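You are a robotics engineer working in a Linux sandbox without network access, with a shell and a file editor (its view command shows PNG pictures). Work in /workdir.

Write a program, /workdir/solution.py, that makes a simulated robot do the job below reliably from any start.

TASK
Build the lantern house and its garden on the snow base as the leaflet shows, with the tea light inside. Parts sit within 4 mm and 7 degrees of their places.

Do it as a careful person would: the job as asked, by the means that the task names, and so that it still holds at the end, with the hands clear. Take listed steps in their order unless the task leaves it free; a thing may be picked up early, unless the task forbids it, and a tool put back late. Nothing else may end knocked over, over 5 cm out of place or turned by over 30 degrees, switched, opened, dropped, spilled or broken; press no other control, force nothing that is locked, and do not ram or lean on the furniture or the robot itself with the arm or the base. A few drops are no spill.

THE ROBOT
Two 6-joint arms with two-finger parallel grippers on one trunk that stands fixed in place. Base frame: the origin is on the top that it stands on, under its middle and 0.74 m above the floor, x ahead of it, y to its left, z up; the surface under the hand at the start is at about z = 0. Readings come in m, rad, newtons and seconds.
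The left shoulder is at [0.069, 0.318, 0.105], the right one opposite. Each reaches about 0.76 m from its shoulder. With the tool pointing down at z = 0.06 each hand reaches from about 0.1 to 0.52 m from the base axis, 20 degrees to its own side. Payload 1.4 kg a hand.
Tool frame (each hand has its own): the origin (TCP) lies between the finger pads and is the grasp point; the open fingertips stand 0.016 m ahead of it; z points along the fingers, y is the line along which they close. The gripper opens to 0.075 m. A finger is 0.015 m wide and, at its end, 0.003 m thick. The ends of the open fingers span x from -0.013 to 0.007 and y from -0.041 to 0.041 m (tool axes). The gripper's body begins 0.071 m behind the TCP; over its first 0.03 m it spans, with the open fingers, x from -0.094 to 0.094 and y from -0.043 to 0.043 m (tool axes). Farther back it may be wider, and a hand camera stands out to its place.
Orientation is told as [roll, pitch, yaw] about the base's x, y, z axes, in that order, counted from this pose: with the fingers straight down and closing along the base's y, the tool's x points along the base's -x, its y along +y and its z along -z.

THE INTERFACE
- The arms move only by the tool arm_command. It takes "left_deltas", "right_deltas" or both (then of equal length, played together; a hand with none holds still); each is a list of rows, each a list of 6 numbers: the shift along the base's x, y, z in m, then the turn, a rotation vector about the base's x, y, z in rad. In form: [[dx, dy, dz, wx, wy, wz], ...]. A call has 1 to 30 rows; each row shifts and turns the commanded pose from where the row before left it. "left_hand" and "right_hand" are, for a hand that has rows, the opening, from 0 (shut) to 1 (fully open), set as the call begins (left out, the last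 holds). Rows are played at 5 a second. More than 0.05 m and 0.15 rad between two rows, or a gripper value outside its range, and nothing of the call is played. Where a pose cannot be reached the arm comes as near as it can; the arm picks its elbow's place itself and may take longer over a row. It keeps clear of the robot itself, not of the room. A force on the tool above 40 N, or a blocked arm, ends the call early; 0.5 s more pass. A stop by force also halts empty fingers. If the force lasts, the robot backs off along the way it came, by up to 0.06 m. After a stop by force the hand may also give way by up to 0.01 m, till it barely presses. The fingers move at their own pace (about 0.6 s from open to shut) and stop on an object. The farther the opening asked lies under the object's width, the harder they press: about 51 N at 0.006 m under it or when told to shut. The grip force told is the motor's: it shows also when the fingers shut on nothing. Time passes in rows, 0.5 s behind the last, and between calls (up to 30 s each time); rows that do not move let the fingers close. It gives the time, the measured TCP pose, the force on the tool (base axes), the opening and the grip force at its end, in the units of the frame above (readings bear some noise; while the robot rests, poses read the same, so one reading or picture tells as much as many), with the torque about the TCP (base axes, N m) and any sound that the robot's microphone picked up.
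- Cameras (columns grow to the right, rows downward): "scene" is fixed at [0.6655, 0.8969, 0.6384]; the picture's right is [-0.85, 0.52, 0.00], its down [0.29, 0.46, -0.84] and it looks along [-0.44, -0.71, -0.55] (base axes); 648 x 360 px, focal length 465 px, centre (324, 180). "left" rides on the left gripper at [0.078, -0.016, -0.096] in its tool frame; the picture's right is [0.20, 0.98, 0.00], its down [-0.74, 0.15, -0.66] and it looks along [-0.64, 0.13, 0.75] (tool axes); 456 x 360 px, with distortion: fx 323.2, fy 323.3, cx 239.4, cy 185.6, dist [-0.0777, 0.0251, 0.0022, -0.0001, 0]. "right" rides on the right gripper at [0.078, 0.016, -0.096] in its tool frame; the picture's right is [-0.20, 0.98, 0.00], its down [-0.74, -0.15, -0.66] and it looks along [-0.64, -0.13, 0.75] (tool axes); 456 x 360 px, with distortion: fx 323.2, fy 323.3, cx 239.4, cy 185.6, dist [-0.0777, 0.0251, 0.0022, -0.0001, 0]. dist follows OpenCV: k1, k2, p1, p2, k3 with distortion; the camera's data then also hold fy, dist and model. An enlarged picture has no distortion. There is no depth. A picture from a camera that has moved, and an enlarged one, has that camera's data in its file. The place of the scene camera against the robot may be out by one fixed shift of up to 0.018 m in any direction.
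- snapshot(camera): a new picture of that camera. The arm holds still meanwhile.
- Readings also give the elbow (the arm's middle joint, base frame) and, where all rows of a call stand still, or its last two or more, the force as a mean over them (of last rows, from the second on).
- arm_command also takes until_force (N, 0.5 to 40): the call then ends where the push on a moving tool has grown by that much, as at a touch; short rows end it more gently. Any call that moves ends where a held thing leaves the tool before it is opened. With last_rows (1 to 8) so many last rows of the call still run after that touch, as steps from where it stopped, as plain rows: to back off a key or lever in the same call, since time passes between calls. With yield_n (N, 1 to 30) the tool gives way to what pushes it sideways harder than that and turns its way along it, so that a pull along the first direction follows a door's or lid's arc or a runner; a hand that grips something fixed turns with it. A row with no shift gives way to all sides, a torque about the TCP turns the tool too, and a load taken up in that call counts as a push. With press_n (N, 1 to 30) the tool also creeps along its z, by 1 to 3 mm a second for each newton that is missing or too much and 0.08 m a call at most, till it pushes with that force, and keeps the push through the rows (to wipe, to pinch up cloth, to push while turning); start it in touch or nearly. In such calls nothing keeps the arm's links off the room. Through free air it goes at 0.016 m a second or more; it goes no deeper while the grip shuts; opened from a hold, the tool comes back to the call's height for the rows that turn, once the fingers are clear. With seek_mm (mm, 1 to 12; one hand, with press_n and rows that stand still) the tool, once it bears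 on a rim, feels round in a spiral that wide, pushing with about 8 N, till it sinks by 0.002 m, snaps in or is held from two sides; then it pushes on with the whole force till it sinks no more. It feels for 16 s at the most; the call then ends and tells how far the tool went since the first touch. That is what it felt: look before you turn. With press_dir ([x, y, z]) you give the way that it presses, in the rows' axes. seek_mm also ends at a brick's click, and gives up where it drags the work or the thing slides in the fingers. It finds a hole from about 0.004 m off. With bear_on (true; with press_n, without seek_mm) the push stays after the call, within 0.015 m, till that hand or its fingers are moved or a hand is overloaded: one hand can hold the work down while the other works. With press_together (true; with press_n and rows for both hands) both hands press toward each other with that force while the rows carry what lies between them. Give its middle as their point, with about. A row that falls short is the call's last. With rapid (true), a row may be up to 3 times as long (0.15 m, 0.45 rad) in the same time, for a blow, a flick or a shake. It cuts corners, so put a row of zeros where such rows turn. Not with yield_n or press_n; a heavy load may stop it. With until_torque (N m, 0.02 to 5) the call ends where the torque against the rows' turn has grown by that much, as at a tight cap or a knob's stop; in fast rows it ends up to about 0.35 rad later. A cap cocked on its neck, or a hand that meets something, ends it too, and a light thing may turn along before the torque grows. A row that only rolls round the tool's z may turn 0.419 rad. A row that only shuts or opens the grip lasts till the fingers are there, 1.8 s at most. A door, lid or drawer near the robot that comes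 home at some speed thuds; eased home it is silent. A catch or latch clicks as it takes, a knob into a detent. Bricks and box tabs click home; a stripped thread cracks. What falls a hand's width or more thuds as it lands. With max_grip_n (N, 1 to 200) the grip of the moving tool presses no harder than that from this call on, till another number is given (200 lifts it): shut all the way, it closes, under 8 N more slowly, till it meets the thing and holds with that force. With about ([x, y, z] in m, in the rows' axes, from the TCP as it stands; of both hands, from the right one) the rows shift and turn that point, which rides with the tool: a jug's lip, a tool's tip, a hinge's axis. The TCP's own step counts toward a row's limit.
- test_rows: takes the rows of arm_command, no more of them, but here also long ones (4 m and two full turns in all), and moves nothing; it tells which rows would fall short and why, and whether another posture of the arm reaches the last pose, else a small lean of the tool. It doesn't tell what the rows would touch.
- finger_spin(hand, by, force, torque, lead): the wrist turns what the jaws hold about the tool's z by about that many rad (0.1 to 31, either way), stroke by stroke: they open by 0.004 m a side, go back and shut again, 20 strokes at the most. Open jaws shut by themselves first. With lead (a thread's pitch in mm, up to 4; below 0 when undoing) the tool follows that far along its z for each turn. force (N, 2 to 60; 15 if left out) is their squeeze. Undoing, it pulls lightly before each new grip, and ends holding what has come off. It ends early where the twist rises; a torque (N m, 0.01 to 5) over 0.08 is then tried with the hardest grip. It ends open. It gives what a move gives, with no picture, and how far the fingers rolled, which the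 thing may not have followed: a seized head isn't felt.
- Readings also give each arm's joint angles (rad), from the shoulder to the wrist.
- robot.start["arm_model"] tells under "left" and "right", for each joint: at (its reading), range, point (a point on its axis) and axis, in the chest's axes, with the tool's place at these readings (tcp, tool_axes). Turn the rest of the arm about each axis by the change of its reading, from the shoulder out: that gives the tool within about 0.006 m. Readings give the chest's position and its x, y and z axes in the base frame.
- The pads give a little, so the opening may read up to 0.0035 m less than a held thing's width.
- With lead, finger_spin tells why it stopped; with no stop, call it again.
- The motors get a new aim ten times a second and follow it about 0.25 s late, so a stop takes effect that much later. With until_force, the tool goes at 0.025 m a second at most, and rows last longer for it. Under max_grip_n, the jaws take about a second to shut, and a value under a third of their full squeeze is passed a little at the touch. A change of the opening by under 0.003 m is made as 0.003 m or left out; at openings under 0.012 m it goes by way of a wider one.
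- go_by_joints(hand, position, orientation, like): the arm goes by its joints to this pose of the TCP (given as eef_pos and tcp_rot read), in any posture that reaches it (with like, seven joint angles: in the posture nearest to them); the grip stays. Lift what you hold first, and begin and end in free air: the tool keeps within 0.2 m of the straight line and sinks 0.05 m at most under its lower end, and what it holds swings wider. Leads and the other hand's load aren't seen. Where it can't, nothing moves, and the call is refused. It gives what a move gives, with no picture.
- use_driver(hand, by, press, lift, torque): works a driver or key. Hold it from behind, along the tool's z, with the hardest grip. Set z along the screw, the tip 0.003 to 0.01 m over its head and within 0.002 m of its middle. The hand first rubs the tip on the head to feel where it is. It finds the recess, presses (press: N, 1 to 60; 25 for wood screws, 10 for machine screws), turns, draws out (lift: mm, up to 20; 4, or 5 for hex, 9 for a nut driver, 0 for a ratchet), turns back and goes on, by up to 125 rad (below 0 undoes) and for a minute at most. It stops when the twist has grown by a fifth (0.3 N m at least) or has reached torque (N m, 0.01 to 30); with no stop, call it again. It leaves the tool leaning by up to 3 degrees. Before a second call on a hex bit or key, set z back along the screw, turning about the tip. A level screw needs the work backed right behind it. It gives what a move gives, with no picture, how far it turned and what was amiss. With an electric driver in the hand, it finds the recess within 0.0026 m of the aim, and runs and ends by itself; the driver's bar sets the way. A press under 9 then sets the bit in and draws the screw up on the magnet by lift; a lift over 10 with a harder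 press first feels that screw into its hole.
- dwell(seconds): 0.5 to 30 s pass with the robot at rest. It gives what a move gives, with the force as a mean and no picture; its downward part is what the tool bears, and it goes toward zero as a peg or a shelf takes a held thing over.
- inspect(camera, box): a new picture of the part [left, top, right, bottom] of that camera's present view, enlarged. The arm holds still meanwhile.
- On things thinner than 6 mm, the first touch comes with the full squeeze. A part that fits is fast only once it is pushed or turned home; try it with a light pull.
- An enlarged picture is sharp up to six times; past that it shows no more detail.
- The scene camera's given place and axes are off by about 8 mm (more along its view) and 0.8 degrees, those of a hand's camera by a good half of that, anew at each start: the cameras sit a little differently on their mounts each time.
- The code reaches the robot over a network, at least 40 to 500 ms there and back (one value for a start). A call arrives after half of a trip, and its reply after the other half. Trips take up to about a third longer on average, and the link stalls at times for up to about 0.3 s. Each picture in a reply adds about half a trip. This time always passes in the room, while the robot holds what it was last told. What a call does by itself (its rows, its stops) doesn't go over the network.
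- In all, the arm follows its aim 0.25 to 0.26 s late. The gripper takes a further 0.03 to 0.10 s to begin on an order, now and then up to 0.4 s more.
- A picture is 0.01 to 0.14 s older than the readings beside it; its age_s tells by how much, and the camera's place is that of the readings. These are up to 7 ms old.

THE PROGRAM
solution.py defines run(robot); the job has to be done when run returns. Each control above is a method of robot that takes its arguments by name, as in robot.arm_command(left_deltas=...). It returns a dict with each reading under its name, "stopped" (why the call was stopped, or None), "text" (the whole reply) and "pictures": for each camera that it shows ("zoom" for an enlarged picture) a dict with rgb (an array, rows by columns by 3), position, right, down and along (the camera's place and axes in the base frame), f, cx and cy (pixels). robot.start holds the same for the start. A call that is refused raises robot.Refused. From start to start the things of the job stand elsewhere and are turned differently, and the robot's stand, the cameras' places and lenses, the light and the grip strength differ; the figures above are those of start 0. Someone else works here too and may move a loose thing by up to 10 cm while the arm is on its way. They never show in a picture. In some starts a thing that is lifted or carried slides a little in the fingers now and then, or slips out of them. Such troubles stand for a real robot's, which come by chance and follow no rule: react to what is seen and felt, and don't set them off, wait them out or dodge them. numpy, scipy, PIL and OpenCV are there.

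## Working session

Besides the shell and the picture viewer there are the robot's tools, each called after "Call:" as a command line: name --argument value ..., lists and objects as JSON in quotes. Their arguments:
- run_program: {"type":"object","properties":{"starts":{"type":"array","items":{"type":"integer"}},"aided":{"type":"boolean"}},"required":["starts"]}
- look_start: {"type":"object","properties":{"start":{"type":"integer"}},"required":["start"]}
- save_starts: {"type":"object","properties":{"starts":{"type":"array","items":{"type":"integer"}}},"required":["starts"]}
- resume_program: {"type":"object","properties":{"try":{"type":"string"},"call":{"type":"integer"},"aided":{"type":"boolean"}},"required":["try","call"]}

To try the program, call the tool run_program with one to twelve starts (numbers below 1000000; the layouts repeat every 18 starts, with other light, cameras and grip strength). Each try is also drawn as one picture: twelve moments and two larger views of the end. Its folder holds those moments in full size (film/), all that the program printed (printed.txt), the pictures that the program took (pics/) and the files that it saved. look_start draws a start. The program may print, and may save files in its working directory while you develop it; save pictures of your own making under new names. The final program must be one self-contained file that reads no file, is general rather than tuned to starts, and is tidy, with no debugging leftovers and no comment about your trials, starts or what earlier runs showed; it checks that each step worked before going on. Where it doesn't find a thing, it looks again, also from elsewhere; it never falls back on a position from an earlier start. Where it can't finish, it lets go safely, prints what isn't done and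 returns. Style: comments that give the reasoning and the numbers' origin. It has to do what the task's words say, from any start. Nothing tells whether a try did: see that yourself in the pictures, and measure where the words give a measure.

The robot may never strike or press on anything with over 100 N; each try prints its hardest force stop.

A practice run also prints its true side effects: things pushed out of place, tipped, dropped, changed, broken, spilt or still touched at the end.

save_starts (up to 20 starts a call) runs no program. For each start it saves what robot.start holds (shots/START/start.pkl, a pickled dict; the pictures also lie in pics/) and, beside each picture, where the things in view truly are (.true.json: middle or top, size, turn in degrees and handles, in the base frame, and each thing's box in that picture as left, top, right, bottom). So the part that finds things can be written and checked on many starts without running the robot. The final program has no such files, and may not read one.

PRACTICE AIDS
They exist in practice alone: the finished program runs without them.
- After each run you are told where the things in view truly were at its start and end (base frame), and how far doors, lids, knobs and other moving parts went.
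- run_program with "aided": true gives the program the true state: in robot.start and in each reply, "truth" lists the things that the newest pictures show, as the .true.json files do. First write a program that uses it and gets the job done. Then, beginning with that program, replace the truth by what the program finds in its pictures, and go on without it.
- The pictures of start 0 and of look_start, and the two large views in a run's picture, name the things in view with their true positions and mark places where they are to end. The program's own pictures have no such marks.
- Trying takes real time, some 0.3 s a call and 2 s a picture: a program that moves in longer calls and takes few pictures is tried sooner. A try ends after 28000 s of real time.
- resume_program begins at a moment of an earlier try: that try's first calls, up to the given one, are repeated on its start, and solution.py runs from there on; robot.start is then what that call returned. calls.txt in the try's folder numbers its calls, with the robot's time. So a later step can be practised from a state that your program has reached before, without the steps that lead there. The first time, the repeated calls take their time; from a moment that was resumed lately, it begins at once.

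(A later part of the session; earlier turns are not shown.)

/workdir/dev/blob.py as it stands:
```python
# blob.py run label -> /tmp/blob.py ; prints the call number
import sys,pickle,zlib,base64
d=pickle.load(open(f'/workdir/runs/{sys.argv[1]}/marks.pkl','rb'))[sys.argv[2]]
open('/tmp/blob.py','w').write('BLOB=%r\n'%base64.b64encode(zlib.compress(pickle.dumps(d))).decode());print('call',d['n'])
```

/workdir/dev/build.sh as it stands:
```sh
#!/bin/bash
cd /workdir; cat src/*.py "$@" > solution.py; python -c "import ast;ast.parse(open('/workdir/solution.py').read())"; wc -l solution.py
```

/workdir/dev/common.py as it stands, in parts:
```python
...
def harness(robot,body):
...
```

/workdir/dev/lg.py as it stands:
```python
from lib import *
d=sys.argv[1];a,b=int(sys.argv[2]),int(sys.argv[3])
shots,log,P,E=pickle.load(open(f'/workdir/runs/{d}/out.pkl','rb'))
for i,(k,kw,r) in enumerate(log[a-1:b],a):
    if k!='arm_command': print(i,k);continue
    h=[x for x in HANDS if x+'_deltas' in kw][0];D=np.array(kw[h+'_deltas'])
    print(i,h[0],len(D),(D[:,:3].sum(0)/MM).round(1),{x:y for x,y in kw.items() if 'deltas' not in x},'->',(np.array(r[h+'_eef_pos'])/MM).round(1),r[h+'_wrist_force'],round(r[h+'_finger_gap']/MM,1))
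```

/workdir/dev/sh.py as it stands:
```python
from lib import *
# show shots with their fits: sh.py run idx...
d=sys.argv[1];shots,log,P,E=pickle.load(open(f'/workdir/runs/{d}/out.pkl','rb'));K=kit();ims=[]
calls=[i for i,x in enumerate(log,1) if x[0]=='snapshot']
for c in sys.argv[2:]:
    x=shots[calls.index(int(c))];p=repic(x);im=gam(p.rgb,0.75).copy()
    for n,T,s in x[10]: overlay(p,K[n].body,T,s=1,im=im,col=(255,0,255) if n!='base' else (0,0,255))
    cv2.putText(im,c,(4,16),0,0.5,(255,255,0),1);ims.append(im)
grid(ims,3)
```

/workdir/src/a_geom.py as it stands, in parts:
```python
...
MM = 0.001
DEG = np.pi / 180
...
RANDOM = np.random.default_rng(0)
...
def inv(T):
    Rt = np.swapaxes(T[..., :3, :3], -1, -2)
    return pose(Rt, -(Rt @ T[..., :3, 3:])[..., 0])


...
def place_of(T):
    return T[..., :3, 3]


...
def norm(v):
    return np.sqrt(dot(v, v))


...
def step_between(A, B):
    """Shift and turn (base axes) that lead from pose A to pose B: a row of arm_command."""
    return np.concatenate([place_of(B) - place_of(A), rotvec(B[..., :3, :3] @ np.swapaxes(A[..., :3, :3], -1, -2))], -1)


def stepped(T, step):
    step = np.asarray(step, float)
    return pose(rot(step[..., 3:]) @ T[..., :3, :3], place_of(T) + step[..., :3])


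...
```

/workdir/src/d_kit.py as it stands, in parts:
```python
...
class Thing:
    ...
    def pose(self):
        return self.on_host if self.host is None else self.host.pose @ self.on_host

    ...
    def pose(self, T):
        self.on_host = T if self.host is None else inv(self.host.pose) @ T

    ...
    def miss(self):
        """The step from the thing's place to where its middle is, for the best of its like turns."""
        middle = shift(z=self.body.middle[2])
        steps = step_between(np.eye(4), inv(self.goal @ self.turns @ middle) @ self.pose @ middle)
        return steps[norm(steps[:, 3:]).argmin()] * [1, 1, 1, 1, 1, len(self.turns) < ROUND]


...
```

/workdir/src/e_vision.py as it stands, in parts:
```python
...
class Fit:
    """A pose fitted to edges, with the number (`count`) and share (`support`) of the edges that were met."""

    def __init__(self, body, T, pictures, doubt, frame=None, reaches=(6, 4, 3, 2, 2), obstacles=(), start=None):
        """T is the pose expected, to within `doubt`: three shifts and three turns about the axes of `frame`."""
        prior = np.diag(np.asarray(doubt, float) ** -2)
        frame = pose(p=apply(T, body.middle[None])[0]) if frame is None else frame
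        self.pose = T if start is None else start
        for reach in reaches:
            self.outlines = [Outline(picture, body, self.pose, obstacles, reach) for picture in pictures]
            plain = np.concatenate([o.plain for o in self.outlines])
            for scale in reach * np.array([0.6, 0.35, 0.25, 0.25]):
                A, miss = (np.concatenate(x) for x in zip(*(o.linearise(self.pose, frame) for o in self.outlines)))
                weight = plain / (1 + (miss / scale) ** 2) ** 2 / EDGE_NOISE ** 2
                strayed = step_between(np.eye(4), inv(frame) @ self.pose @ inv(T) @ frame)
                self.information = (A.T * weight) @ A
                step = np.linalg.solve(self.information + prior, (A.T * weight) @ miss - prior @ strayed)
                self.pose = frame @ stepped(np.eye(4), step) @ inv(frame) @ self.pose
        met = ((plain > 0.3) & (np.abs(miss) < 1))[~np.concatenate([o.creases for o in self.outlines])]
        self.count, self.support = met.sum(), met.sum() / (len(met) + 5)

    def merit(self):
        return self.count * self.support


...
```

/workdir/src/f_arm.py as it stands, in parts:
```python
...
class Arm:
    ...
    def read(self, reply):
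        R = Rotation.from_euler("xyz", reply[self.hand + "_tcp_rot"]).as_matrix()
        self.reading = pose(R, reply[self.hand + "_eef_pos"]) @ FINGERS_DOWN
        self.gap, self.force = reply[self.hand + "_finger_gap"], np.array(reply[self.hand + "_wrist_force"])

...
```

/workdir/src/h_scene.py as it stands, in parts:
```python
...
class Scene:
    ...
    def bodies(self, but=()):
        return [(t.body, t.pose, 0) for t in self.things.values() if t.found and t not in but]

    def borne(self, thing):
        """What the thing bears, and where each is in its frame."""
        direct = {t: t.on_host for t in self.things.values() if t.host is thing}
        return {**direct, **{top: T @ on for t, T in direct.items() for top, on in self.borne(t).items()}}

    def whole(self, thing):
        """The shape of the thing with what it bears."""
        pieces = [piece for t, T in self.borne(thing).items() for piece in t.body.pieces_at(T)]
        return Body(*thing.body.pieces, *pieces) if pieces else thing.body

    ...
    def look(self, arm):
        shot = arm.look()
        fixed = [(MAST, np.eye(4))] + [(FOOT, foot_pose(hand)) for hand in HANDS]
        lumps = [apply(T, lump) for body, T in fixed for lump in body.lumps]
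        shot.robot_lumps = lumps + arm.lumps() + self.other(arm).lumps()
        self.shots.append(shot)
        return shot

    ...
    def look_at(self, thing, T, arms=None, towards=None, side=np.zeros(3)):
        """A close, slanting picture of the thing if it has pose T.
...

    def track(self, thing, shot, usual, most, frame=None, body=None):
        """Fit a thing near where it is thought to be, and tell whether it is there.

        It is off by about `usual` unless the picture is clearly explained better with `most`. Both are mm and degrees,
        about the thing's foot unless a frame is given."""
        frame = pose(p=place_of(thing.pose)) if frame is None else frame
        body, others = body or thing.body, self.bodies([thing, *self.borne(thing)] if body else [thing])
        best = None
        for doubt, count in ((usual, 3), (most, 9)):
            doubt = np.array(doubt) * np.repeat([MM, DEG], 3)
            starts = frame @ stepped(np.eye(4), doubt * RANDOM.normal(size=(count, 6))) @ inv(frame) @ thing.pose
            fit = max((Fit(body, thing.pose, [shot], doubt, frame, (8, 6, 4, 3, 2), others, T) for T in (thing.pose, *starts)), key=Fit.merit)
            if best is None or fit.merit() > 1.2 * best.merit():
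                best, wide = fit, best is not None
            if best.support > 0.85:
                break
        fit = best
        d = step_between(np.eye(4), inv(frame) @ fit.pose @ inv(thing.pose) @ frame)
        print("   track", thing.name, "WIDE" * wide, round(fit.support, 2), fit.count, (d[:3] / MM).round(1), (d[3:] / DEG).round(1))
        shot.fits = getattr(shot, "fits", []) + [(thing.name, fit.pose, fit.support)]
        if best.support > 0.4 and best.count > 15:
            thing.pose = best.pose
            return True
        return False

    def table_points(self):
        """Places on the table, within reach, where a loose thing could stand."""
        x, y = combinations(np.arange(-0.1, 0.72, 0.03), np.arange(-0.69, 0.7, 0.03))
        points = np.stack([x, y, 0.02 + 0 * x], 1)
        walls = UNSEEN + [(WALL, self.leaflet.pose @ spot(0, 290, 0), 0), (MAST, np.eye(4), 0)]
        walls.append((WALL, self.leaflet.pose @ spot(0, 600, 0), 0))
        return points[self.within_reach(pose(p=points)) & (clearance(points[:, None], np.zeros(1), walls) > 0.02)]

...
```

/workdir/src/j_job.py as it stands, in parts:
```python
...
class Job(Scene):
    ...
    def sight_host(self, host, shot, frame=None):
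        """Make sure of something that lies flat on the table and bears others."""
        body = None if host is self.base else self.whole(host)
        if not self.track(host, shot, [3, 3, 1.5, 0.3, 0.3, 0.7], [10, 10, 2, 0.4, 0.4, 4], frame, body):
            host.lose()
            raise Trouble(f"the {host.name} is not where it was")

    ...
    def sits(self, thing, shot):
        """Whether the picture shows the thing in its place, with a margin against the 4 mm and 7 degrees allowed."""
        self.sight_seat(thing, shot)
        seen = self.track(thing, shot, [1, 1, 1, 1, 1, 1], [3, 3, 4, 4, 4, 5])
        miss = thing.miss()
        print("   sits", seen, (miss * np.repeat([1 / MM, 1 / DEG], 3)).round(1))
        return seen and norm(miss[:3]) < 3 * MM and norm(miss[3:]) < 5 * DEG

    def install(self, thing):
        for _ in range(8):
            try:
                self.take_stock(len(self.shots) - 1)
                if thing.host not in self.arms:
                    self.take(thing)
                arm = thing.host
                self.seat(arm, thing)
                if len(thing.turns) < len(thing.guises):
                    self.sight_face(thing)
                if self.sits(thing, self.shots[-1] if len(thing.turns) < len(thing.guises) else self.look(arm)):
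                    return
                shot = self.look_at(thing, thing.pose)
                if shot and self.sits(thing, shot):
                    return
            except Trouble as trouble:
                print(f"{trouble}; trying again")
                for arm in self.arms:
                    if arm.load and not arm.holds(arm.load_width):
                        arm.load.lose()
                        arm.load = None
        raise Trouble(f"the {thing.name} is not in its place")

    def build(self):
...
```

View /workdir/start0/pics/000_scene.png

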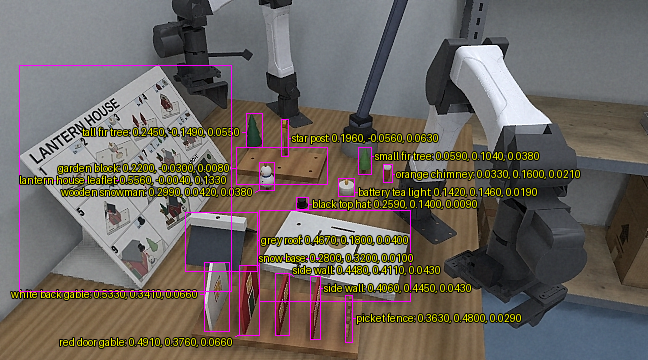

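```bash
cd /workdir && cat runs/022_start1/printed.txt | cut -c1-170 | head -120; ls runs/022_start1 runs/022_start1/pics | head -80
```

```text
# mark left wall 105
   track base  0.95 304 [-0.4  0.2 -0. ] [0. 0. 0.]
   track left wall WIDE 0.68 103 [ 1.6 -0.4  2.6] [-1.   4.8  1.4]
# mark over left wall 107
   track base  0.95 298 [-0.1  0.5  0.1] [-0.  -0.1  0.1]
   track left wall  0.72 109 [ 0. -0.  0.] [-0.  0.  0.]
   dab [0. 0.] [-0.3  0.3 -0.7] [-0.6  0.   3.9]
   dab [ 0.8 -0.4] [ 1.  -0.2 -6.4] [-0.1  1.   0.2]
   track base  0.95 304 [ 0.   0.2 -0.1] [ 0. -0.  0.]
   track left wall  0.8 65 [0.  0.1 0. ] [-0.1  0.1 -0.1]
   home [ 0.9  0.2 -0.5] [ 0.6 -0.7  1.7]
   track base  0.95 294 [-0.3 -0.3  0.3] [-0.  -0.   0.1]
   track left wall  0.68 115 [ 0.2 -0.4 -0.3] [-0.3  0.1 -0.1]
   sits True [-1.1 -0.1 -1.  -0.1 -0.   0.1]
  TRUE [-0.  0.  0.] foot 0.011 tilt 0 yaw -180 base [0.281, -0.147] -85.0
# mark right wall 119
  plan right 1.2 (0, -15)
   track rack  0.86 651 [-2.2  0.4 -1.8] [-0.1  0.1  0.3]
   track right wall  0.83 161 [-0.2 -0.2 -0.5] [-0.4  0.4 -0.3]
  plan right 1.2 (0, -15)
   track right wall  0.64 117 [ 0.6 -0.3 -0.2] [ 0.  -0.3  0.2]
  grip [-0.6  0.4 -0.4  0.   0.   0. ] gap 4.1 5.0
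   track base  0.83 171 [ 0.9 -1.2  0.1] [-0.1 -0.1 -0.2]
   track right wall  0.66 96 [-0.6 -0.2  0.2] [-0.  -0.8  0. ]
# mark over right wall 132
   track base  0.93 195 [-0.6  0.8  0. ] [ 0.  -0.1  0.2]
   track right wall  0.73 106 [-0. -0.  0.] [-0. -0.  0.]
   dab [0. 0.] [ 0.1  0.1 -0.6] [0.8 0.1 4.5]
   dab [-0.8 -0.8] [-0.5 -0.1 -0.7] [-0.3 -0.1  4.8]
   dab [ 1.2 -0.8] [ 1.8 -0.6 -7. ] [ 0.3 -1.   0.3]
   track base  0.86 215 [ 0.1  0.  -0.2] [ 0.   0.1 -0.1]
   track right wall  0.85 63 [0. 0. 0.] [-0.1  0.  -0.1]
   home [ 1.8 -0.1 -0.4] [1.6 0.7 3.6]
   track base  0.86 219 [-0.3  0.3  0.4] [-0.  -0.   0.1]
   track right wall  0.67 115 [ 0.3 -0.3 -0.1] [ 0.2  0.3 -0.4]
   sits True [-0.9  0.3 -0.8 -0.5 -0.  -0.1]
  TRUE [-0. -0.  1.] foot 0.011 tilt 0 yaw -180 base [0.281, -0.147] -85.0
# mark red gable 145
  plan right 2.7 (1, -25)
   track rack  0.77 551 [ 1.5 -0.5  0. ] [ 0.1 -0.2  0. ]
   track red gable  0.85 175 [ 0.3  0.1 -0.5] [ 0.1 -0.1 -0.3]
  plan right 2.7 (1, -25)
   track red gable  0.82 161 [ 0.6  0.  -0.5] [ 0.   0.2 -0.2]
  grip [-0.  -0.  -0.2  0.   0.1 -0.2] gap 4.1 5.0
   track base  0.85 137 [-1.8  1.7  0.1] [ 0.1  0.2 -0. ]
   track red gable  0.54 100 [-0.7 -0.2 -0.2] [ 0.  -0.4  0.2]
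# mark over red gable 159
   track base  0.84 175 [ 0.1 -0.1  0.1] [0.  0.  0.1]
   track red gable  0.52 97 [ 0.1 -0.   0. ] [ 0.   0.1 -0.1]
   dab [0. 0.] [-1.1 -0.5 -0.4] [-1.  -1.3  5.9]
   dab [0.4 0.4] [ 0.2  1.  -0.2] [ 0.2 -0.3  5.1]
   dab [ 0.8 -0.8] [ 1.4 -1.  -0.1] [-0.7 -1.   4.1]
   dab [ 0.  -0.8] [ 0.3 -0.3 -0.1] [ 1.1 -0.4  7.5]
   dab [-1.6  1.2] [-1.3  0.5 -8.4] [-0.3  0.3 -0.9]
   track base  0.81 172 [ 0.2 -0.1 -0.1] [-0.   0.1  0. ]
   track red gable  0.7 75 [0. 0. 0.] [-0. -0. -0.]
   home [-1.1  0.3  0. ] [ 0.4 -0.7  2.4]
   track base  0.82 165 [ 0.6 -0.7  0.3] [-0.  -0.  -0.2]
   track red gable  0.76 151 [ 0.2 -0.3 -0.7] [ 0.5  0.3 -0.1]
   sits True [-1.4  0.3 -0.6  0.2  0.7 -0.2]
  TRUE [-0.  0. -0.] foot 0.011 tilt 0 yaw 0 base [0.281, -0.147] -85.0
# mark white gable 174
  plan right 3.3 (1, -30)
   track rack  0.77 485 [ 1.3 -0.2  0.2] [ 0.1 -0.1 -0.1]
   track white gable  0.77 127 [-2.3  0.2  0.2] [-0.1  0.8  3. ]
  plan right 3.6 (1, -35)
   track white gable  0.67 102 [ 1.3 -0.1 -0.3] [-0.  -0.4 -3. ]
  grip [ 0.3  1.1 -0.3 -0.2 -0.  -0. ] gap 4.1 5.0
   track base WIDE 0.45 9 [-0.6  0.   0. ] [0.  0.  0.1]
the base is not where it was; trying again
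find base 0.06 0.2 [-0.003 -0.003 -0.001]
   track base  0.65 11 [0.7 1.2 0.5] [0.  0.  0.1]
the base is not where it was; trying again
find base 0.03 0.18 [ 0.038 -0.051 -0.005]
   track base  0.57 8 [-0.9  0.5  0.2] [ 0.  -0.   0.1]
the base is not where it was; trying again
find base 0.16 0.19 [-0.004  0.002 -0.003]
   track base  0.56 9 [1.  0.5 0.3] [ 0.  -0.   0.1]
the base is not where it was; trying again
find base 0.15 0.18 [ 0.    -0.001 -0.002]
   track base WIDE 0.56 9 [0.2 2.9 0.2] [ 0.  -0.   0.3]
the base is not where it was; trying again
find base 0.1 0.14 [-0.008 -0.    -0.002]
   track base WIDE 0.35 13 [ 2.2  1.8 -0.1] [-0.   0.  -6.1]
the base is not where it was; trying again
find base 0.02 0.02 [ 0.093 -0.072 -0.002]
find base 0.03 0.14 [ 0.001 -0.022  0.001]
   track base WIDE 0.21 11 [ 7.7 -1.8  0.1] [ 0.  -0.  -4.9]
the base is not where it was; trying again
find base 0.02 0.12 [ 0.053 -0.014  0.001]
find base 0.08 0.15 [-0.001 -0.003 -0.002]
   track base WIDE 0.5 7 [0.6 6.8 0.5] [ 0.  -0.   0.2]
the base is not where it was; trying again
TROUBLE the white gable is not in its place
cpu 55 calls 242 pics 40
runs/022_start1:
calls.txt
film
film.png
marks.pkl
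out.pkl
pics
printed.txt
solution.py

runs/022_start1/pics:
137_right.json
137_right.png
139_right.json
139_right.png
143_right.json
143_right.png
148_right.json
148_right.png
152_right.json
152_right.png
154_right.json
154_right.png
158_right.json
158_right.png
167_right.json
167_right.png
171_right.json
171_right.png
177_right.json
177_right.png
181_right.json
181_right.png
183_right.json
183_right.png
187_right.json
187_right.png
196_right.json
196_right.png
201_right.json
201_right.png
209_right.json
209_right.png
213_right.json
213_right.png
215_right.json
215_right.png
219_right.json
219_right.png
228_right.json
228_right.png
232_left.json
232_left.png
234_right.json
234_right.png
237_left.json
237_left.png
240_right.json
240_right.png
244_right.json
244_right.png
248_left.json
248_left.png
250_right.json
250_right.png
253_right.json
253_right.png
257_left.json
257_left.png
259_right.json
259_right.png
262_right.json
262_right.png
266_left.json
266_left.png
268_right.json
268_right.png
271_left.json
271_left.png
274_left.json
```

```bash
cd /workdir/dev && python - <<'E'
import pickle
shots,log,P,E=pickle.load(open('/workdir/runs/022_start1/out.pkl','rb'))
print([i for i,x in enumerate(log,1) if x[0]=='snapshot'])
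E
python sh.py 022_start1 107 132 159 174 182 188; cat v.py
```

```text
[107, 111, 115, 119, 121, 124, 132, 136, 141, 145, 147, 150, 159, 163, 170, 174, 176, 179, 188, 191, 193, 196, 198, 202, 205, 207, 210, 213, 215, 218, 221, 223, 226, 229, 231, 233, 236, 238, 240, 242]
import sys;sys.path.insert(0,'/workdir/dev')
from core0 import *
def grid(ims,n,fn='/tmp/m0.png',scale=1):
    h=max(i.shape[0] for i in ims);w=max(i.shape[1] for i in ims)
    ims=[np.pad(i,((0,h-i.shape[0]),(0,w-i.shape[1]),(0,0))) for i in ims]
    while len(ims)%n: ims.append(ims[0]*0)
    G=np.vstack([np.hstack(ims[i:i+n]) for i in range(0,len(ims),n)])
    if scale!=1: G=cv2.resize(G,None,fx=scale,fy=scale,interpolation=cv2.INTER_AREA if scale<1 else cv2.INTER_CUBIC)
    cv2.imwrite(fn,G[...,::-1])
def gam(im,g=0.55): return (255*(im/255.)**g).astype(np.uint8)Traceback (most recent call last):
  File "/workdir/dev/sh.py", line 6, in <module>
    x=shots[calls.index(int(c))];p=repic(x);im=gam(p.rgb,0.75).copy()
            ~~~~~~~~~~~^^^^^^^^
ValueError: 182 is not in list
```

View /tmp/m0.png

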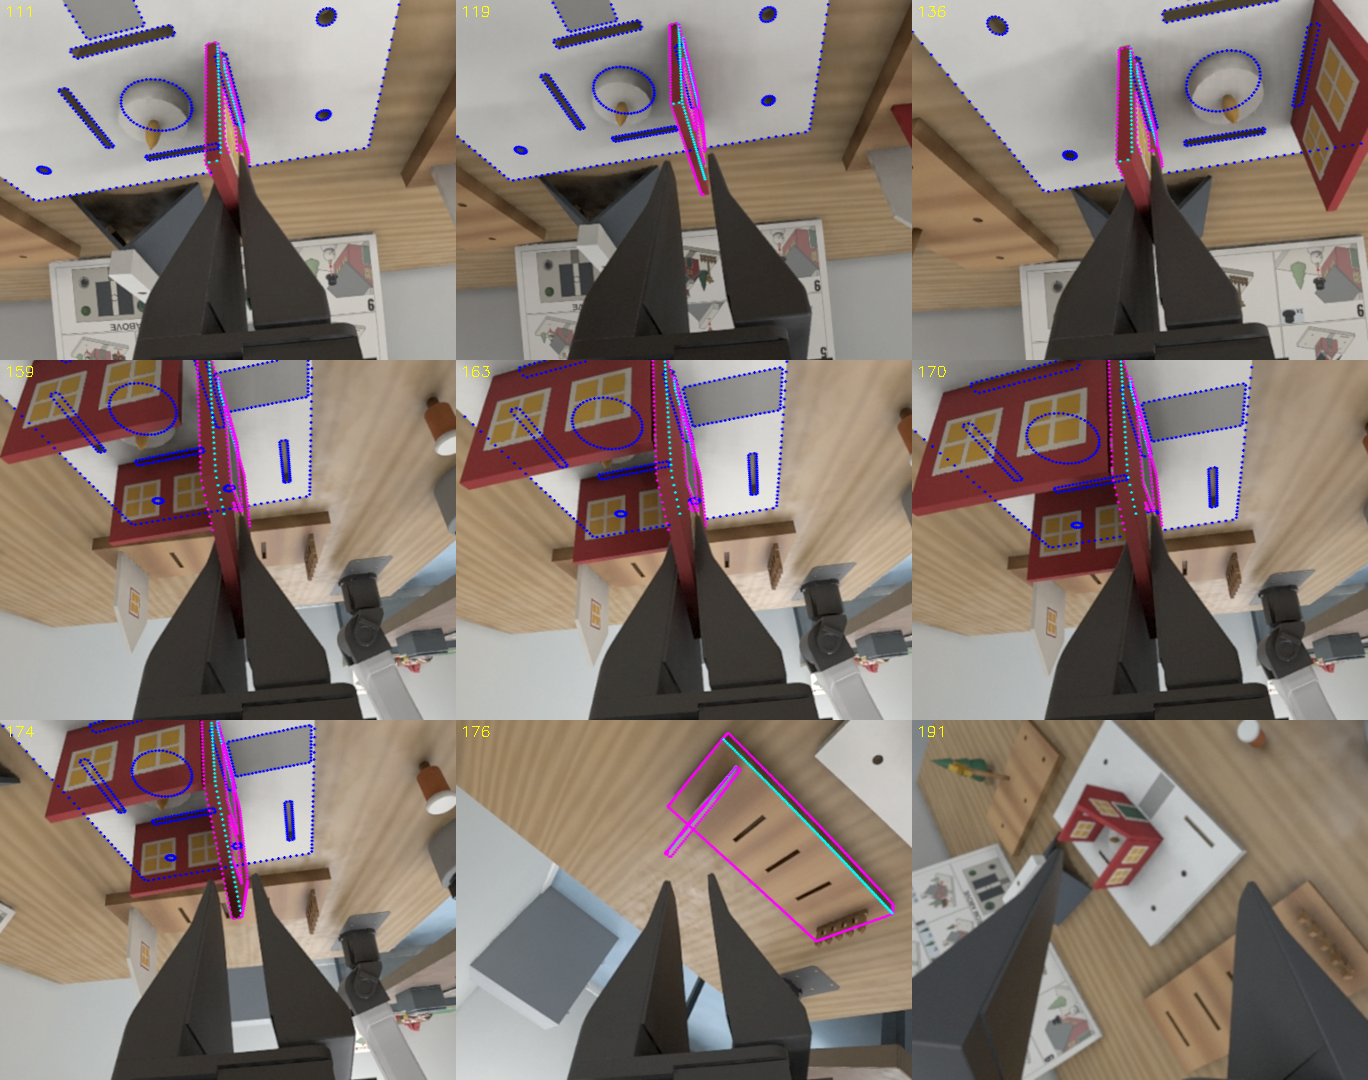

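```bash
cd /workdir/dev && python sh.py 022_start1 179 188 193 191 196 198
```

```text
(no output)
```

View /tmp/m0.png

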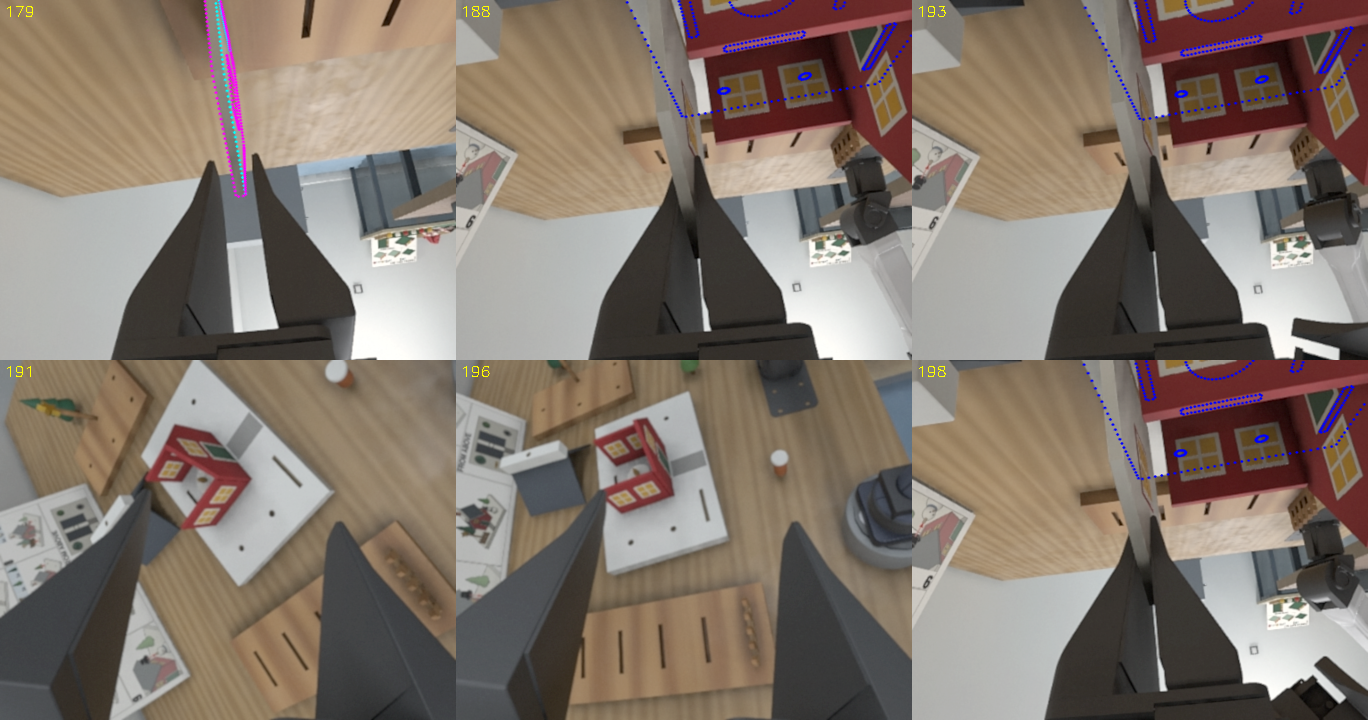

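```bash
cd /workdir && python - <<'E'
import re
def sub(fn,a,b):
    s=open(fn).read();assert s.count(a)==1,(fn,a,s.count(a));open(fn,'w').write(s.replace(a,b))
sub('src/e_vision.py','''        self.count, self.support = met.sum(), met.sum() / (len(met) + 5)
''','''        self.expected, self.count, self.support = len(met), met.sum(), met.sum() / (len(met) + 5)
''')
sub('src/e_vision.py','''"""A pose fitted to edges, with the number (`count`) and share (`support`) of the edges that were met."""''',
'''"""A pose fitted to edges: of the `expected` edge points, a number (`count`) or share (`support`) were met."""''')
s=open('src/h_scene.py').read()
a=s.index('    def track(self');b=s.index('    def table_points')
s=s[:a]+'''    def track(self, thing, shot, usual, most, frame=None):
        """Fit a thing, with what it bears, near where it is thought to be. Tells whether it is there, or None if too
        little of it is in view to say.

        It is off by about `usual` unless the picture is clearly explained better with `most`. Both are mm and degrees,
        about the thing's foot unless a frame is given."""
        frame = pose(p=place_of(thing.pose)) if frame is None else frame
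        body, others = self.whole(thing), self.bodies([thing, *self.borne(thing)])
        best = None
        for doubt, count in ((usual, 3), (most, 9)):
            doubt = np.array(doubt) * np.repeat([MM, DEG], 3)
            starts = frame @ stepped(np.eye(4), doubt * RANDOM.normal(size=(count, 6))) @ inv(frame) @ thing.pose
            fit = max((Fit(body, thing.pose, [shot], doubt, frame, (8, 6, 4, 3, 2), others, T) for T in (thing.pose, *starts)), key=Fit.merit)
            if best is None or fit.merit() > 1.2 * best.merit():
                best, wide = fit, best is not None
            if best.support > 0.75:
                break
        fit = best
        d = step_between(np.eye(4), inv(frame) @ fit.pose @ inv(thing.pose) @ frame)
        print("   track", thing.name, "WIDE" * wide, round(fit.support, 2), fit.count, (d[:3] / MM).round(1), (d[3:] / DEG).round(1))
        shot.fits = getattr(shot, "fits", []) + [(t.name, fit.pose @ T, fit.support) for t, T in {thing: np.eye(4), **self.borne(thing)}.items()]
        if best.expected < 30:
            return None
        if best.support > 0.4:
            thing.pose = best.pose
        return best.support > 0.4

'''+s[b:]
open('src/h_scene.py','w').write(s)
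sub('src/j_job.py','''        body = None if host is self.base else self.whole(host)
        if not self.track(host, shot, [3, 3, 1.5, 0.3, 0.3, 0.7], [10, 10, 2, 0.4, 0.4, 4], frame, body):
''','''        if self.track(host, shot, [3, 3, 1.5, 0.3, 0.3, 0.7], [10, 10, 2, 0.4, 0.4, 4], frame) is False:
''')
sub('src/h_scene.py','''        if best.support > 0.4:
            thing.pose = best.pose
        return best.support > 0.4
''','''        if best.support > 0.4:
            thing.pose = best.pose
        return bool(best.support > 0.4)
''')
sub('src/j_job.py','''                if self.sits(thing, self.shots[-1] if len(thing.turns) < len(thing.guises) else self.look(arm)):
                    return
                shot = self.look_at(thing, thing.pose)
                if shot and self.sits(thing, shot):
                    return
''','''                if self.sits(thing, self.shots[-1] if len(thing.turns) < len(thing.guises) else self.look(arm)):
                    return
                shot = self.look_at(thing, thing.pose)
                if shot and self.sits(thing, shot):
                    return
''')
sub('src/j_job.py','''        return seen and norm(miss[:3]) < 3 * MM and norm(miss[3:]) < 5 * DEG
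''','''        if seen and norm(miss[:3]) < 3 * MM and norm(miss[3:]) < 5 * DEG:
            thing.on_host = thing.on_goal_host               # the seat has less play than the picture has error
            return True
''')
E
cat >> dev/common.py <<'E'
E
python - <<'E'
import pickle,sys,zlib,base64
sys.path.insert(0,'/workdir/dev')
E
cat > /workdir/dev/e7.py <<'E'
def body(sc):
    for t in sc.things.values():
        if t.grips and t.host is t.goal_host and 'BLOB' in globals() and np.abs(t.miss()[:3]).max()<0.003 and t.name not in('snowman','roof'): t.on_host=t.on_goal_host
    sc.build()
def run(robot): harness(robot,body)
E
cd /workdir && python dev/blob.py 022_start1 'white gable' && dev/build.sh dev/common.py /tmp/blob.py dev/e7.py; tail -3 runs/022_start1/calls.txt; sed -n 170,176p runs/022_start1/calls.txt | cut -c1-150
```

```text
call 174
1832 solution.py
240 751.2 s snapshot
241 758.4 s arm_command
242 758.8 s snapshot
170 496.0 s snapshot
171 498.4 s arm_command
172 500.1 s arm_command
173 502.7 s arm_command
174 503.1 s snapshot
175 508.8 s arm_command
176 509.2 s snapshot
```

Call:
resume_program --try "022_start1" --call 174 --aided true

```text
start 1: the program ran to its end; ended at 1503 s after 312 calls; force stops 0; side effects: none; picture: runs/023_start1/film.png
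truly, at the start (base frame, m): snow base middle [0.281, -0.147, 0.01], turned -85.0 degrees; battery tea light middle [0.246, -0.409, 0.019], turned 32.0 degrees; red door gable middle [0.338, 0.096, 0.066], turned -90.0 degrees; white back gable middle [0.393, 0.097, 0.066], turned -90.0 degrees; side wall middle [0.228, 0.096, 0.043], turned -90.0 degrees; side wall middle [0.283, 0.096, 0.043], turned -90.0 degrees; picket fence middle [0.173, 0.095, 0.029], turned -90.0 degrees; grey roof middle [0.455, -0.2, 0.04], turned 87.0 degrees; orange chimney middle [0.102, -0.104, 0.021], turned -180.0 degrees; tall fir tree middle [0.471, -0.489, 0.055], turned -111.0 degrees; small fir tree middle [0.2, -0.343, 0.038], turned 96.0 degrees; wooden snowman middle [0.292, -0.555, 0.038], turned -66.0 degrees; star post middle [0.422, -0.41, 0.063], turned -84.0 degrees; black top hat middle [0.188, -0.495, 0.009], turned 141.0 degrees; wall block middle [0.288, 0.096, 0.008], turned -90.0 degrees; garden block middle [0.419, -0.376, 0.008], turned -84.0 degrees
truly, at the end (base frame, m): snow base middle [0.281, -0.146, 0.01], turned -85.0 degrees; red door gable middle [0.251, -0.144, 0.07], turned -85.0 degrees; side wall middle [0.292, -0.098, 0.047], turned -175.0 degrees; picket fence middle [0.173, 0.095, 0.029], turned -90.0 degrees; grey roof middle [0.302, -0.139, 0.113], turned 95.0 degrees; orange chimney middle [0.302, -0.14, 0.162], turned 173.0 degrees; small fir tree middle [0.2, -0.343, 0.038], turned 96.0 degrees; wooden snowman middle [0.292, -0.555, 0.038], turned -66.0 degrees; black top hat middle [0.188, -0.495, 0.009], turned 141.0 degrees; garden block middle [0.419, -0.376, 0.008], turned -84.0 degrees; wall block middle [0.288, 0.096,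 0.008], turned -90.0 degrees; lantern house leaflet middle [0.646, -0.16, 0.133], turned -90.0 degrees

   dab [ 1.6 -1.2] [ 1.7 -1.  -1.1] [-0.8 -2.   3.5]
   track base  0.81 169 [0.5 0.1 0. ] [ 0.1 -0.  -0. ]
   track roof  0.91 161 [ 0. -0. -0.] [-0.  0. -0.]
   track chimney  0.7 69 [ 0.  0. -0.] [ 0. -0. -0.]
   dab [-2.  -0.4] [-1.7 -0.3 -0.8] [-0.2 -1.5  2.1]
   dab [2.  1.2] [ 2.   1.3 -1.2] [-0.1  0.4  2.4]
   dab [-2.   1.6] [-1.3  1.1 -1.2] [-0.4 -1.1  2.2]
   dab [ 0.8 -2.4] [ 0.9 -3.  -1.3] [-2.1 -0.9  2.6]
   dab [-2.4 -1.6] [-2.4 -1.8 -1.2] [-0.6 -0.3  2.5]
   dab [ 2.8 -0.8] [ 2.8 -0.8 -1.2] [-0.5 -0.5  2. ]
   track base  0.86 174 [ 0.5 -0.6  0.1] [ 0.   0.1 -0.1]
   track roof  0.93 163 [-0. -0.  0.] [-0.   0.1  0. ]
   track chimney  0.69 68 [ 0.  0. -0.] [ 0. -0. -0.]
   dab [1.2 2.8] [ 1.7  3.1 -1.6] [ 0.5 -0.3  2.5]
   dab [-2.4  2.4] [-1.6  2.3 -1.3] [-0.5 -0.8  2.3]
   dab [ 0.  -1.6] [ 0.3 -2.  -1.3] [ 0.2 -0.2  3.7]
   dab [-3.2  0.4] [-4.2  0.4 -1.2] [-1.2 -1.6  1. ]
   dab [0.8 1.2] [ 0.3  0.8 -1.3] [-1.3  0.   1.8]
   dab [ 2.8 -2.4] [ 3.5 -3.1 -1.3] [-0.8 -0.6  2. ]
   track base  0.85 171 [-0.5  0.3  0.1] [-0.  0.  0.]
   track roof  0.93 161 [-0. -0.  0.] [-0.  0.  0.]
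   track chimney  0.68 67 [ 0.   0.  -0.1] [ 0.   0.1 -0. ]
   dab [2.8 1.2] [ 2.6  0.7 -7.6] [ 0.3 -0.7  0.4]
   track base  0.79 137 [ 0.2  0.1 -0.6] [-0.  -0.2 -0. ]
   track roof  0.89 128 [ 0.  0. -0.] [ 0. -0. -0.]
   track chimney WIDE 0.58 38 [-1.   0.2 -1.1] [-0.2  4.9  0.1]
   home [-0.2 -0.7  0.4] [0.1 0.4 1.1]
   track base  0.51 159 [-0.2 -0.4  0.8] [ 0.1  0.  -0. ]
   track roof  0.54 148 [-0. -0.  0.] [-0.  0.  0.]
   track chimney WIDE 0.25 21 [0.8 4.5 5.3] [-1.3  0.3  0.1]
   sits False [  8.8  -0.4 -11.9  -3.2  -3.7   0. ]
   track base  0.47 325 [-0.7 -1.  -0.5] [-0. -0. -0.]
   track roof  0.68 240 [ 0.1 -0.  -0.1] [-0.1 -0.  -0. ]
   track chimney WIDE 0.2 14 [-0.4  3.7 -0.1] [-3.6 -0.3  0.4]
   sits False [  8.8  -0.4 -11.9  -3.2  -3.7   0. ]
  plan right 1.6 (0, -30)
   track base  0.48 307 [0.2 0.1 0.1] [-0. -0.  0.]
   track chimney WIDE 0.41 30 [9.6 8.9 1.5] [-0.7  2.9  0. ]
  plan right 1.3 (0, -35)
   track chimney WIDE 0.51 30 [10.   3.6  3.5] [ 3.1 -5.9 -4.1]
the chimney has moved; trying again
  plan right 1.2 (0, -30)
   track base WIDE 0.5 335 [-6.4 -0.8  0.3] [ 0.3  0.  -0. ]
   track chimney WIDE 0.81 58 [-2.8 -7.7  1. ] [-2.6 -1.3 -0.9]
  plan right 1.2 (0, -30)
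   track chimney WIDE 0.86 49 [-0.5  9.4  3.5] [ 3.8 -2.3  2.8]
the chimney has moved; trying again
TROUBLE the chimney is not in its place
cpu 57 calls 486 pics 54
```

```bash
cd /workdir && cut -c1-150 runs/023_start1/printed.txt | head -90
```

```text
# mark white gable 174
  plan right 3.3 (1, -30)
   track rack  0.91 223 [ 0.9 -0.4  1. ] [-0.   0.  -0.4]
   track white gable  0.96 176 [0.1 0.  0.1] [ 0.  -0.1 -0.1]
  plan right 3.3 (1, -30)
   track white gable  0.83 106 [-2.1  0.4 -0.1] [-0.   0.   0.4]
  grip [ 0.5  0.5  0.7  0.2 -0.  -0. ] gap 4.1 5.0
   track base  0.67 317 [-0.2  0.3 -0. ] [-0.   0.  -0.1]
   track white gable WIDE 0.67 92 [ 1.  -0.2  2.2] [-0.4  2.4  0.8]
# mark over white gable 186
   track base  0.89 373 [-0.3  0.6  0.3] [-0.  -0.1  0.1]
   track white gable WIDE 0.74 67 [-1.1  0.   0.2] [ 0.5 -1.7 -0.5]
   dab [0. 0.] [ 0.3  0.1 -6.9] [ 0.2  0.  -0.4]
   track base  0.85 368 [-0.   0.1 -0.2] [-0.   0.1 -0.1]
   track white gable  0.65 32 [-0.1 -0.   0. ] [-0.  -0.   0.1]
   home [ 0.8  0.5 -0.6] [0.7 0.4 1.6]
   track base  0.76 470 [ 0.7 -1.5  0.8] [-0.2  0.2  0.3]
   track white gable  0.69 79 [ 0.2  0.1 -0.1] [-0.   0.1 -0.4]
   sits True [-0.9 -0.  -0.8  0.1 -0.2 -0.4]
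  TRUE [-1.  1. -0.] foot 0.011 tilt 0 yaw 0 base [0.281, -0.147] -85.0
# mark roof 198
  plan right 1.8 (0, -15)
   track roof  0.92 308 [-0.5 -3.9 -0.6] [-0.2  0.  -0.3]
  plan right 1.8 (0, -15)
   track roof  0.89 261 [-0.9  1.2 -0.8] [-0.   0.1 -0. ]
  grip [ 0.1  0.3 -0.1  0.   0.3  0.1] gap 17.4 18.0
   track base  0.79 106 [ 0.6  0.1 -1.6] [ 0.1 -0.3 -0.2]
   track roof  0.85 208 [ 0.1 -0.1 -0.2] [-0.   0.  -0.1]
# mark over roof 211
   track base  0.95 120 [ 0.3 -0.2  0.1] [-0.  -0.1  0. ]
   track roof  0.86 209 [ 0. -0. -0.] [0. 0. 0.]
   dab [0. 0.] [-0.1 -0.2 -7. ] [-0.1 -0.4 -0.2]
   track base  0.93 126 [-0.3 -0.5 -0.5] [ 0.2  0.  -0.1]
   track roof  0.86 210 [-0.  0.  0.] [0. 0. 0.]
   home [0.5 0.2 0.6] [ 0.  -0.6  1.3]
   track base  0.78 297 [ 1.1 -0.9  0.7] [-0.1  0.3 -0.3]
   track roof  0.95 269 [-0.1  0.   0.1] [-0.   0.1 -0.1]
   sits True [ 1.  -1.6 -0.1  0.   0.5  0.5]
  TRUE [-1. -0.  1.] foot 0.073 tilt 0 yaw 90 base [0.281, -0.147] -85.0
# mark chimney 223
  plan right 1.1 (0, -30)
   track chimney  0.73 85 [ 0.7  1.2 -0.9] [-0.2  0.1  0.2]
  plan right 1.1 (0, -30)
   track chimney  0.79 106 [2.5 3.7 1.7] [-0.2  0.2 -0. ]
the chimney has moved; trying again
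  plan right 1.1 (0, -30)
   track chimney  0.83 105 [ 1.1 -1.4 -1.3] [ 0.1 -0.2 -0.2]
  plan right 1.1 (0, -30)
   track chimney  0.87 117 [-0.4  2.   0.4] [-0.2  0.3 -0. ]
  grip [-0.2  0.4  1.1  0.  -0.1  0. ] gap 19.2 20.8
   track base  0.92 167 [-0.4  1.9  0.1] [ 0.1 -0.2  0.4]
   track roof  0.91 154 [-0. -0.  0.] [ 0. -0.  0.]
   track chimney  0.81 80 [ 0.  -0.4  0.7] [ 0.8 -2.4 -0.1]
# mark over chimney 240
   track base  0.9 188 [-0.5  0.8  0.1] [-0.  -0.   0.1]
   track roof  0.92 162 [-0.  0.  0.] [ 0. -0.  0.]
   track chimney  0.81 80 [ 0. -0.  0.] [-0.  -0.1  0. ]
   dab [0. 0.] [ 1.7  1.4 -1.8] [0.4 0.4 3. ]
   dab [0. 0.] [ 1.1  0.9 -1.6] [-0.2 -0.4  2.7]
   dab [-0.4 -0.4] [-0.6 -0.9 -1.8] [-0.6 -0.3  1.8]
   dab [-0.8  0.8] [-0.9  0.3 -1.7] [-0.2 -0.3  2.5]
   dab [ 1.2 -0.8] [ 1.4 -1.3 -1.7] [-0.7  0.   2.6]
   dab [-0.8  1.6] [-1.2  1.1 -1.7] [ 0.1 -0.4  3.2]
   track base  0.82 177 [ 1.7 -0.3  0.1] [-0.  -0.  -0.2]
   track roof  0.9 161 [ 0.2  0.1 -0.1] [ 0.  -0.1 -0. ]
   track chimney  0.78 77 [ 0. -0. -0.] [ 0.   0.1 -0. ]
   dab [ 0.4 -0.4] [ 1.6 -0.6 -2. ] [0.1 0.1 3.2]
   dab [-2.  -1.2] [-2.2 -0.7 -1.7] [ 0.  -0.3  3.5]
   dab [-0.4 -2.4] [-1.4 -2.5 -1.6] [-0.8 -0.5  2.9]
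   dab [0.  2.4] [-0.1  2.  -1.8] [ 0.5 -0.5  2.7]
   dab [ 0.4 -2.4] [-0.2 -2.8 -1.8] [-0.1 -0.2  3.2]
   dab [-2.4  2. ] [-2.4  1.8 -1.8] [-0.4 -0.2  3. ]
   track base  0.81 176 [ 2.6  0.8 -0.1] [-0.  -0.1  0.1]
   track roof  0.9 163 [ 0.1  0.1 -0. ] [ 0. -0. -0.]
   track chimney  0.77 77 [ 0. -0. -0.] [ 0.   0.1 -0. ]
   dab [ 0.  -0.4] [ 0.3  0.2 -1.6] [-0.4 -0.2  3.4]
   dab [ 2.4 -2.4] [ 1.9 -2.2 -1.8] [-1.2 -1.4 -0.8]
   dab [3.2 0.4] [ 3.2  0.2 -8.1] [ 0.8 -0.2  1.1]
   track base  0.77 138 [ 0.3 -0.2 -0.1] [-0.1 -0.  -0.1]
   track roof  0.86 128 [-0.  0.  0.] [ 0. -0.  0.]
   track chimney  0.56 24 [ 0. -0. -0.] [-0.  0.  0.]
   home [ 3.5  0.9 -1.6] [-1.   0.3  0.3]
   dab [2.  2.8] [ 3.1  3.2 -1.3] [ 0.3 -0.2  3.4]
   dab [0.4 3.2] [ 0.1  3.2 -1.4] [-0.1  0.6  4.1]
   dab [-3.2  0. ] [-3.6 -0.6 -1.6] [-0.8 -0.2  2.8]
   track base  0.81 172 [0.7 0.4 0.1] [ 0.  -0.   0.1]
   track roof  0.89 160 [-0. -0.  0.] [0. 0. 0.]
   track chimney  0.74 74 [-0.  0. -0.] [ 0.  -0.1 -0. ]
   dab [-2.   2.8] [ 0.   2.4 -1.4] [-0.3 -0.4  1.9]
   dab [-2.8 -2.8] [-3.1 -2.8 -1.4] [-0.6 -0.7  1.8]
```

View /workdir/runs/023_start1/film.png

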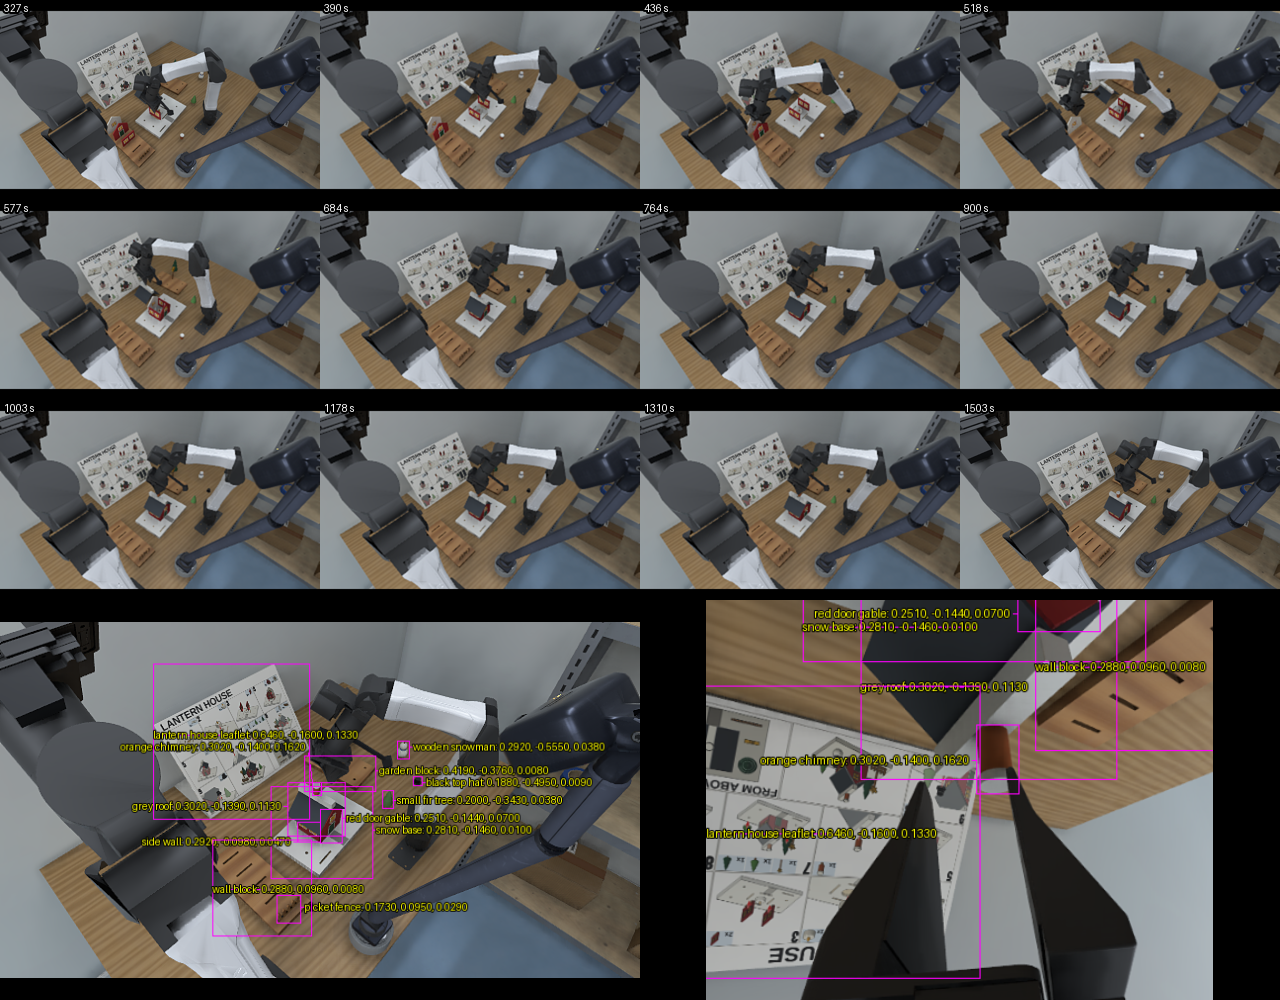

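```bash
cd /workdir/dev && python - <<'E'
import pickle
shots,log,P,E=pickle.load(open('/workdir/runs/023_start1/out.pkl','rb'))
print([i for i,x in enumerate(log,1) if x[0]=='snapshot'])
E
python lg.py 023_start1 455 475; sed -n 90,200p ../runs/023_start1/printed.txt | grep -n -E "home|trying|mark|plan" | cut -c1-140
```

```text
[176, 179, 186, 191, 194, 198, 200, 203, 211, 216, 219, 223, 225, 228, 230, 233, 240, 245, 254, 264, 269, 278, 287, 292, 302, 312, 322, 331, 337, 346, 356, 367, 376, 378, 380, 386, 396, 399, 408, 418, 427, 429, 431, 437, 447, 457, 467, 470, 474, 476, 478, 481, 483, 486]
455 r 8 [0. 0. 0.] {} -> [ 297.6 -138.1  199.5] [0.1, -0.3, 0.3] 19.2
456 r 8 [1.1 0.1 1.1] {} -> [ 299.2 -138.3  201.3] [-1.0, -0.3, -0.9] 19.2
457 snapshot
458 r 18 [  1.7   2.3 -10.8] {} -> [ 300.7 -135.5  195.6] [0.5, -0.3, 2.5] 19.2
459 r 20 [-3.8 -0.9 -0. ] {} -> [ 297.3 -136.6  195.8] [-0.5, -0.8, 2.3] 19.2
460 r 21 [ 2.4 -3.7  0. ] {} -> [ 299.5 -140.6  195.8] [0.2, -0.2, 3.7] 19.2
461 r 20 [-3.5  1.9 -0. ] {} -> [ 294.9 -138.6  195.9] [-1.2, -1.6, 1.0] 19.2
462 r 20 [4.4 1.2 0. ] {} -> [ 299.5 -137.7  195.8] [-1.3, 0.0, 1.8] 19.2
463 r 21 [ 2.6 -3.2  0. ] {} -> [ 302.9 -141.5  195.8] [-0.8, -0.6, 2.0] 19.2
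464 r 3 [-3.4  2.5 11. ] {} -> [ 299.2 -139.6  201.3] [-0.1, -0.4, 0.6] 19.2
465 r 8 [0. 0. 0.] {} -> [ 298.8 -138.6  201. ] [-0.6, -0.3, -0.7] 19.2
466 r 8 [0.8 0.1 0.2] {} -> [ 300.  -139.   200.7] [0.4, 0.5, -0.5] 19.2
467 snapshot
468 r 18 [  2.3   1.8 -10.9] {} -> [ 302.1 -137.1  189.8] [0.3, -0.7, 0.4] 19.2
469 r 9 [-0.1 -0.5 -8.5] {} -> [ 302.3 -137.1  184.9] [0.1, 0.4, 1.1] 19.2
470 snapshot
471 r 5 [ -4.8 -10.4 -10.1] {} -> [ 302.3 -140.2  184.8] [0.5, 1.3, 5.8] 19.2
472 r 3 [0. 0. 0.] {'right_hand': 0.4373333333333334} -> [ 297.3 -145.2  172.2] [-1.1, 0.5, -0.3] 32.9
473 r 9 [-20.3 -19.6  42.5] {} -> [ 278.1 -167.4  210.6] [-0.3, 0.1, -0.4] 32.9
474 snapshot
475 r 14 [-21.5  -3.8  12.8] {} -> [ 255.8 -171.8  225.8] [-0.3, 0.6, 0.1] 32.9
6:the chimney does not go in; trying again
10:# mark over chimney 287
47:the chimney does not go in; trying again
51:# mark over chimney 331
88:the chimney does not go in; trying again
98:# mark over chimney 380
```

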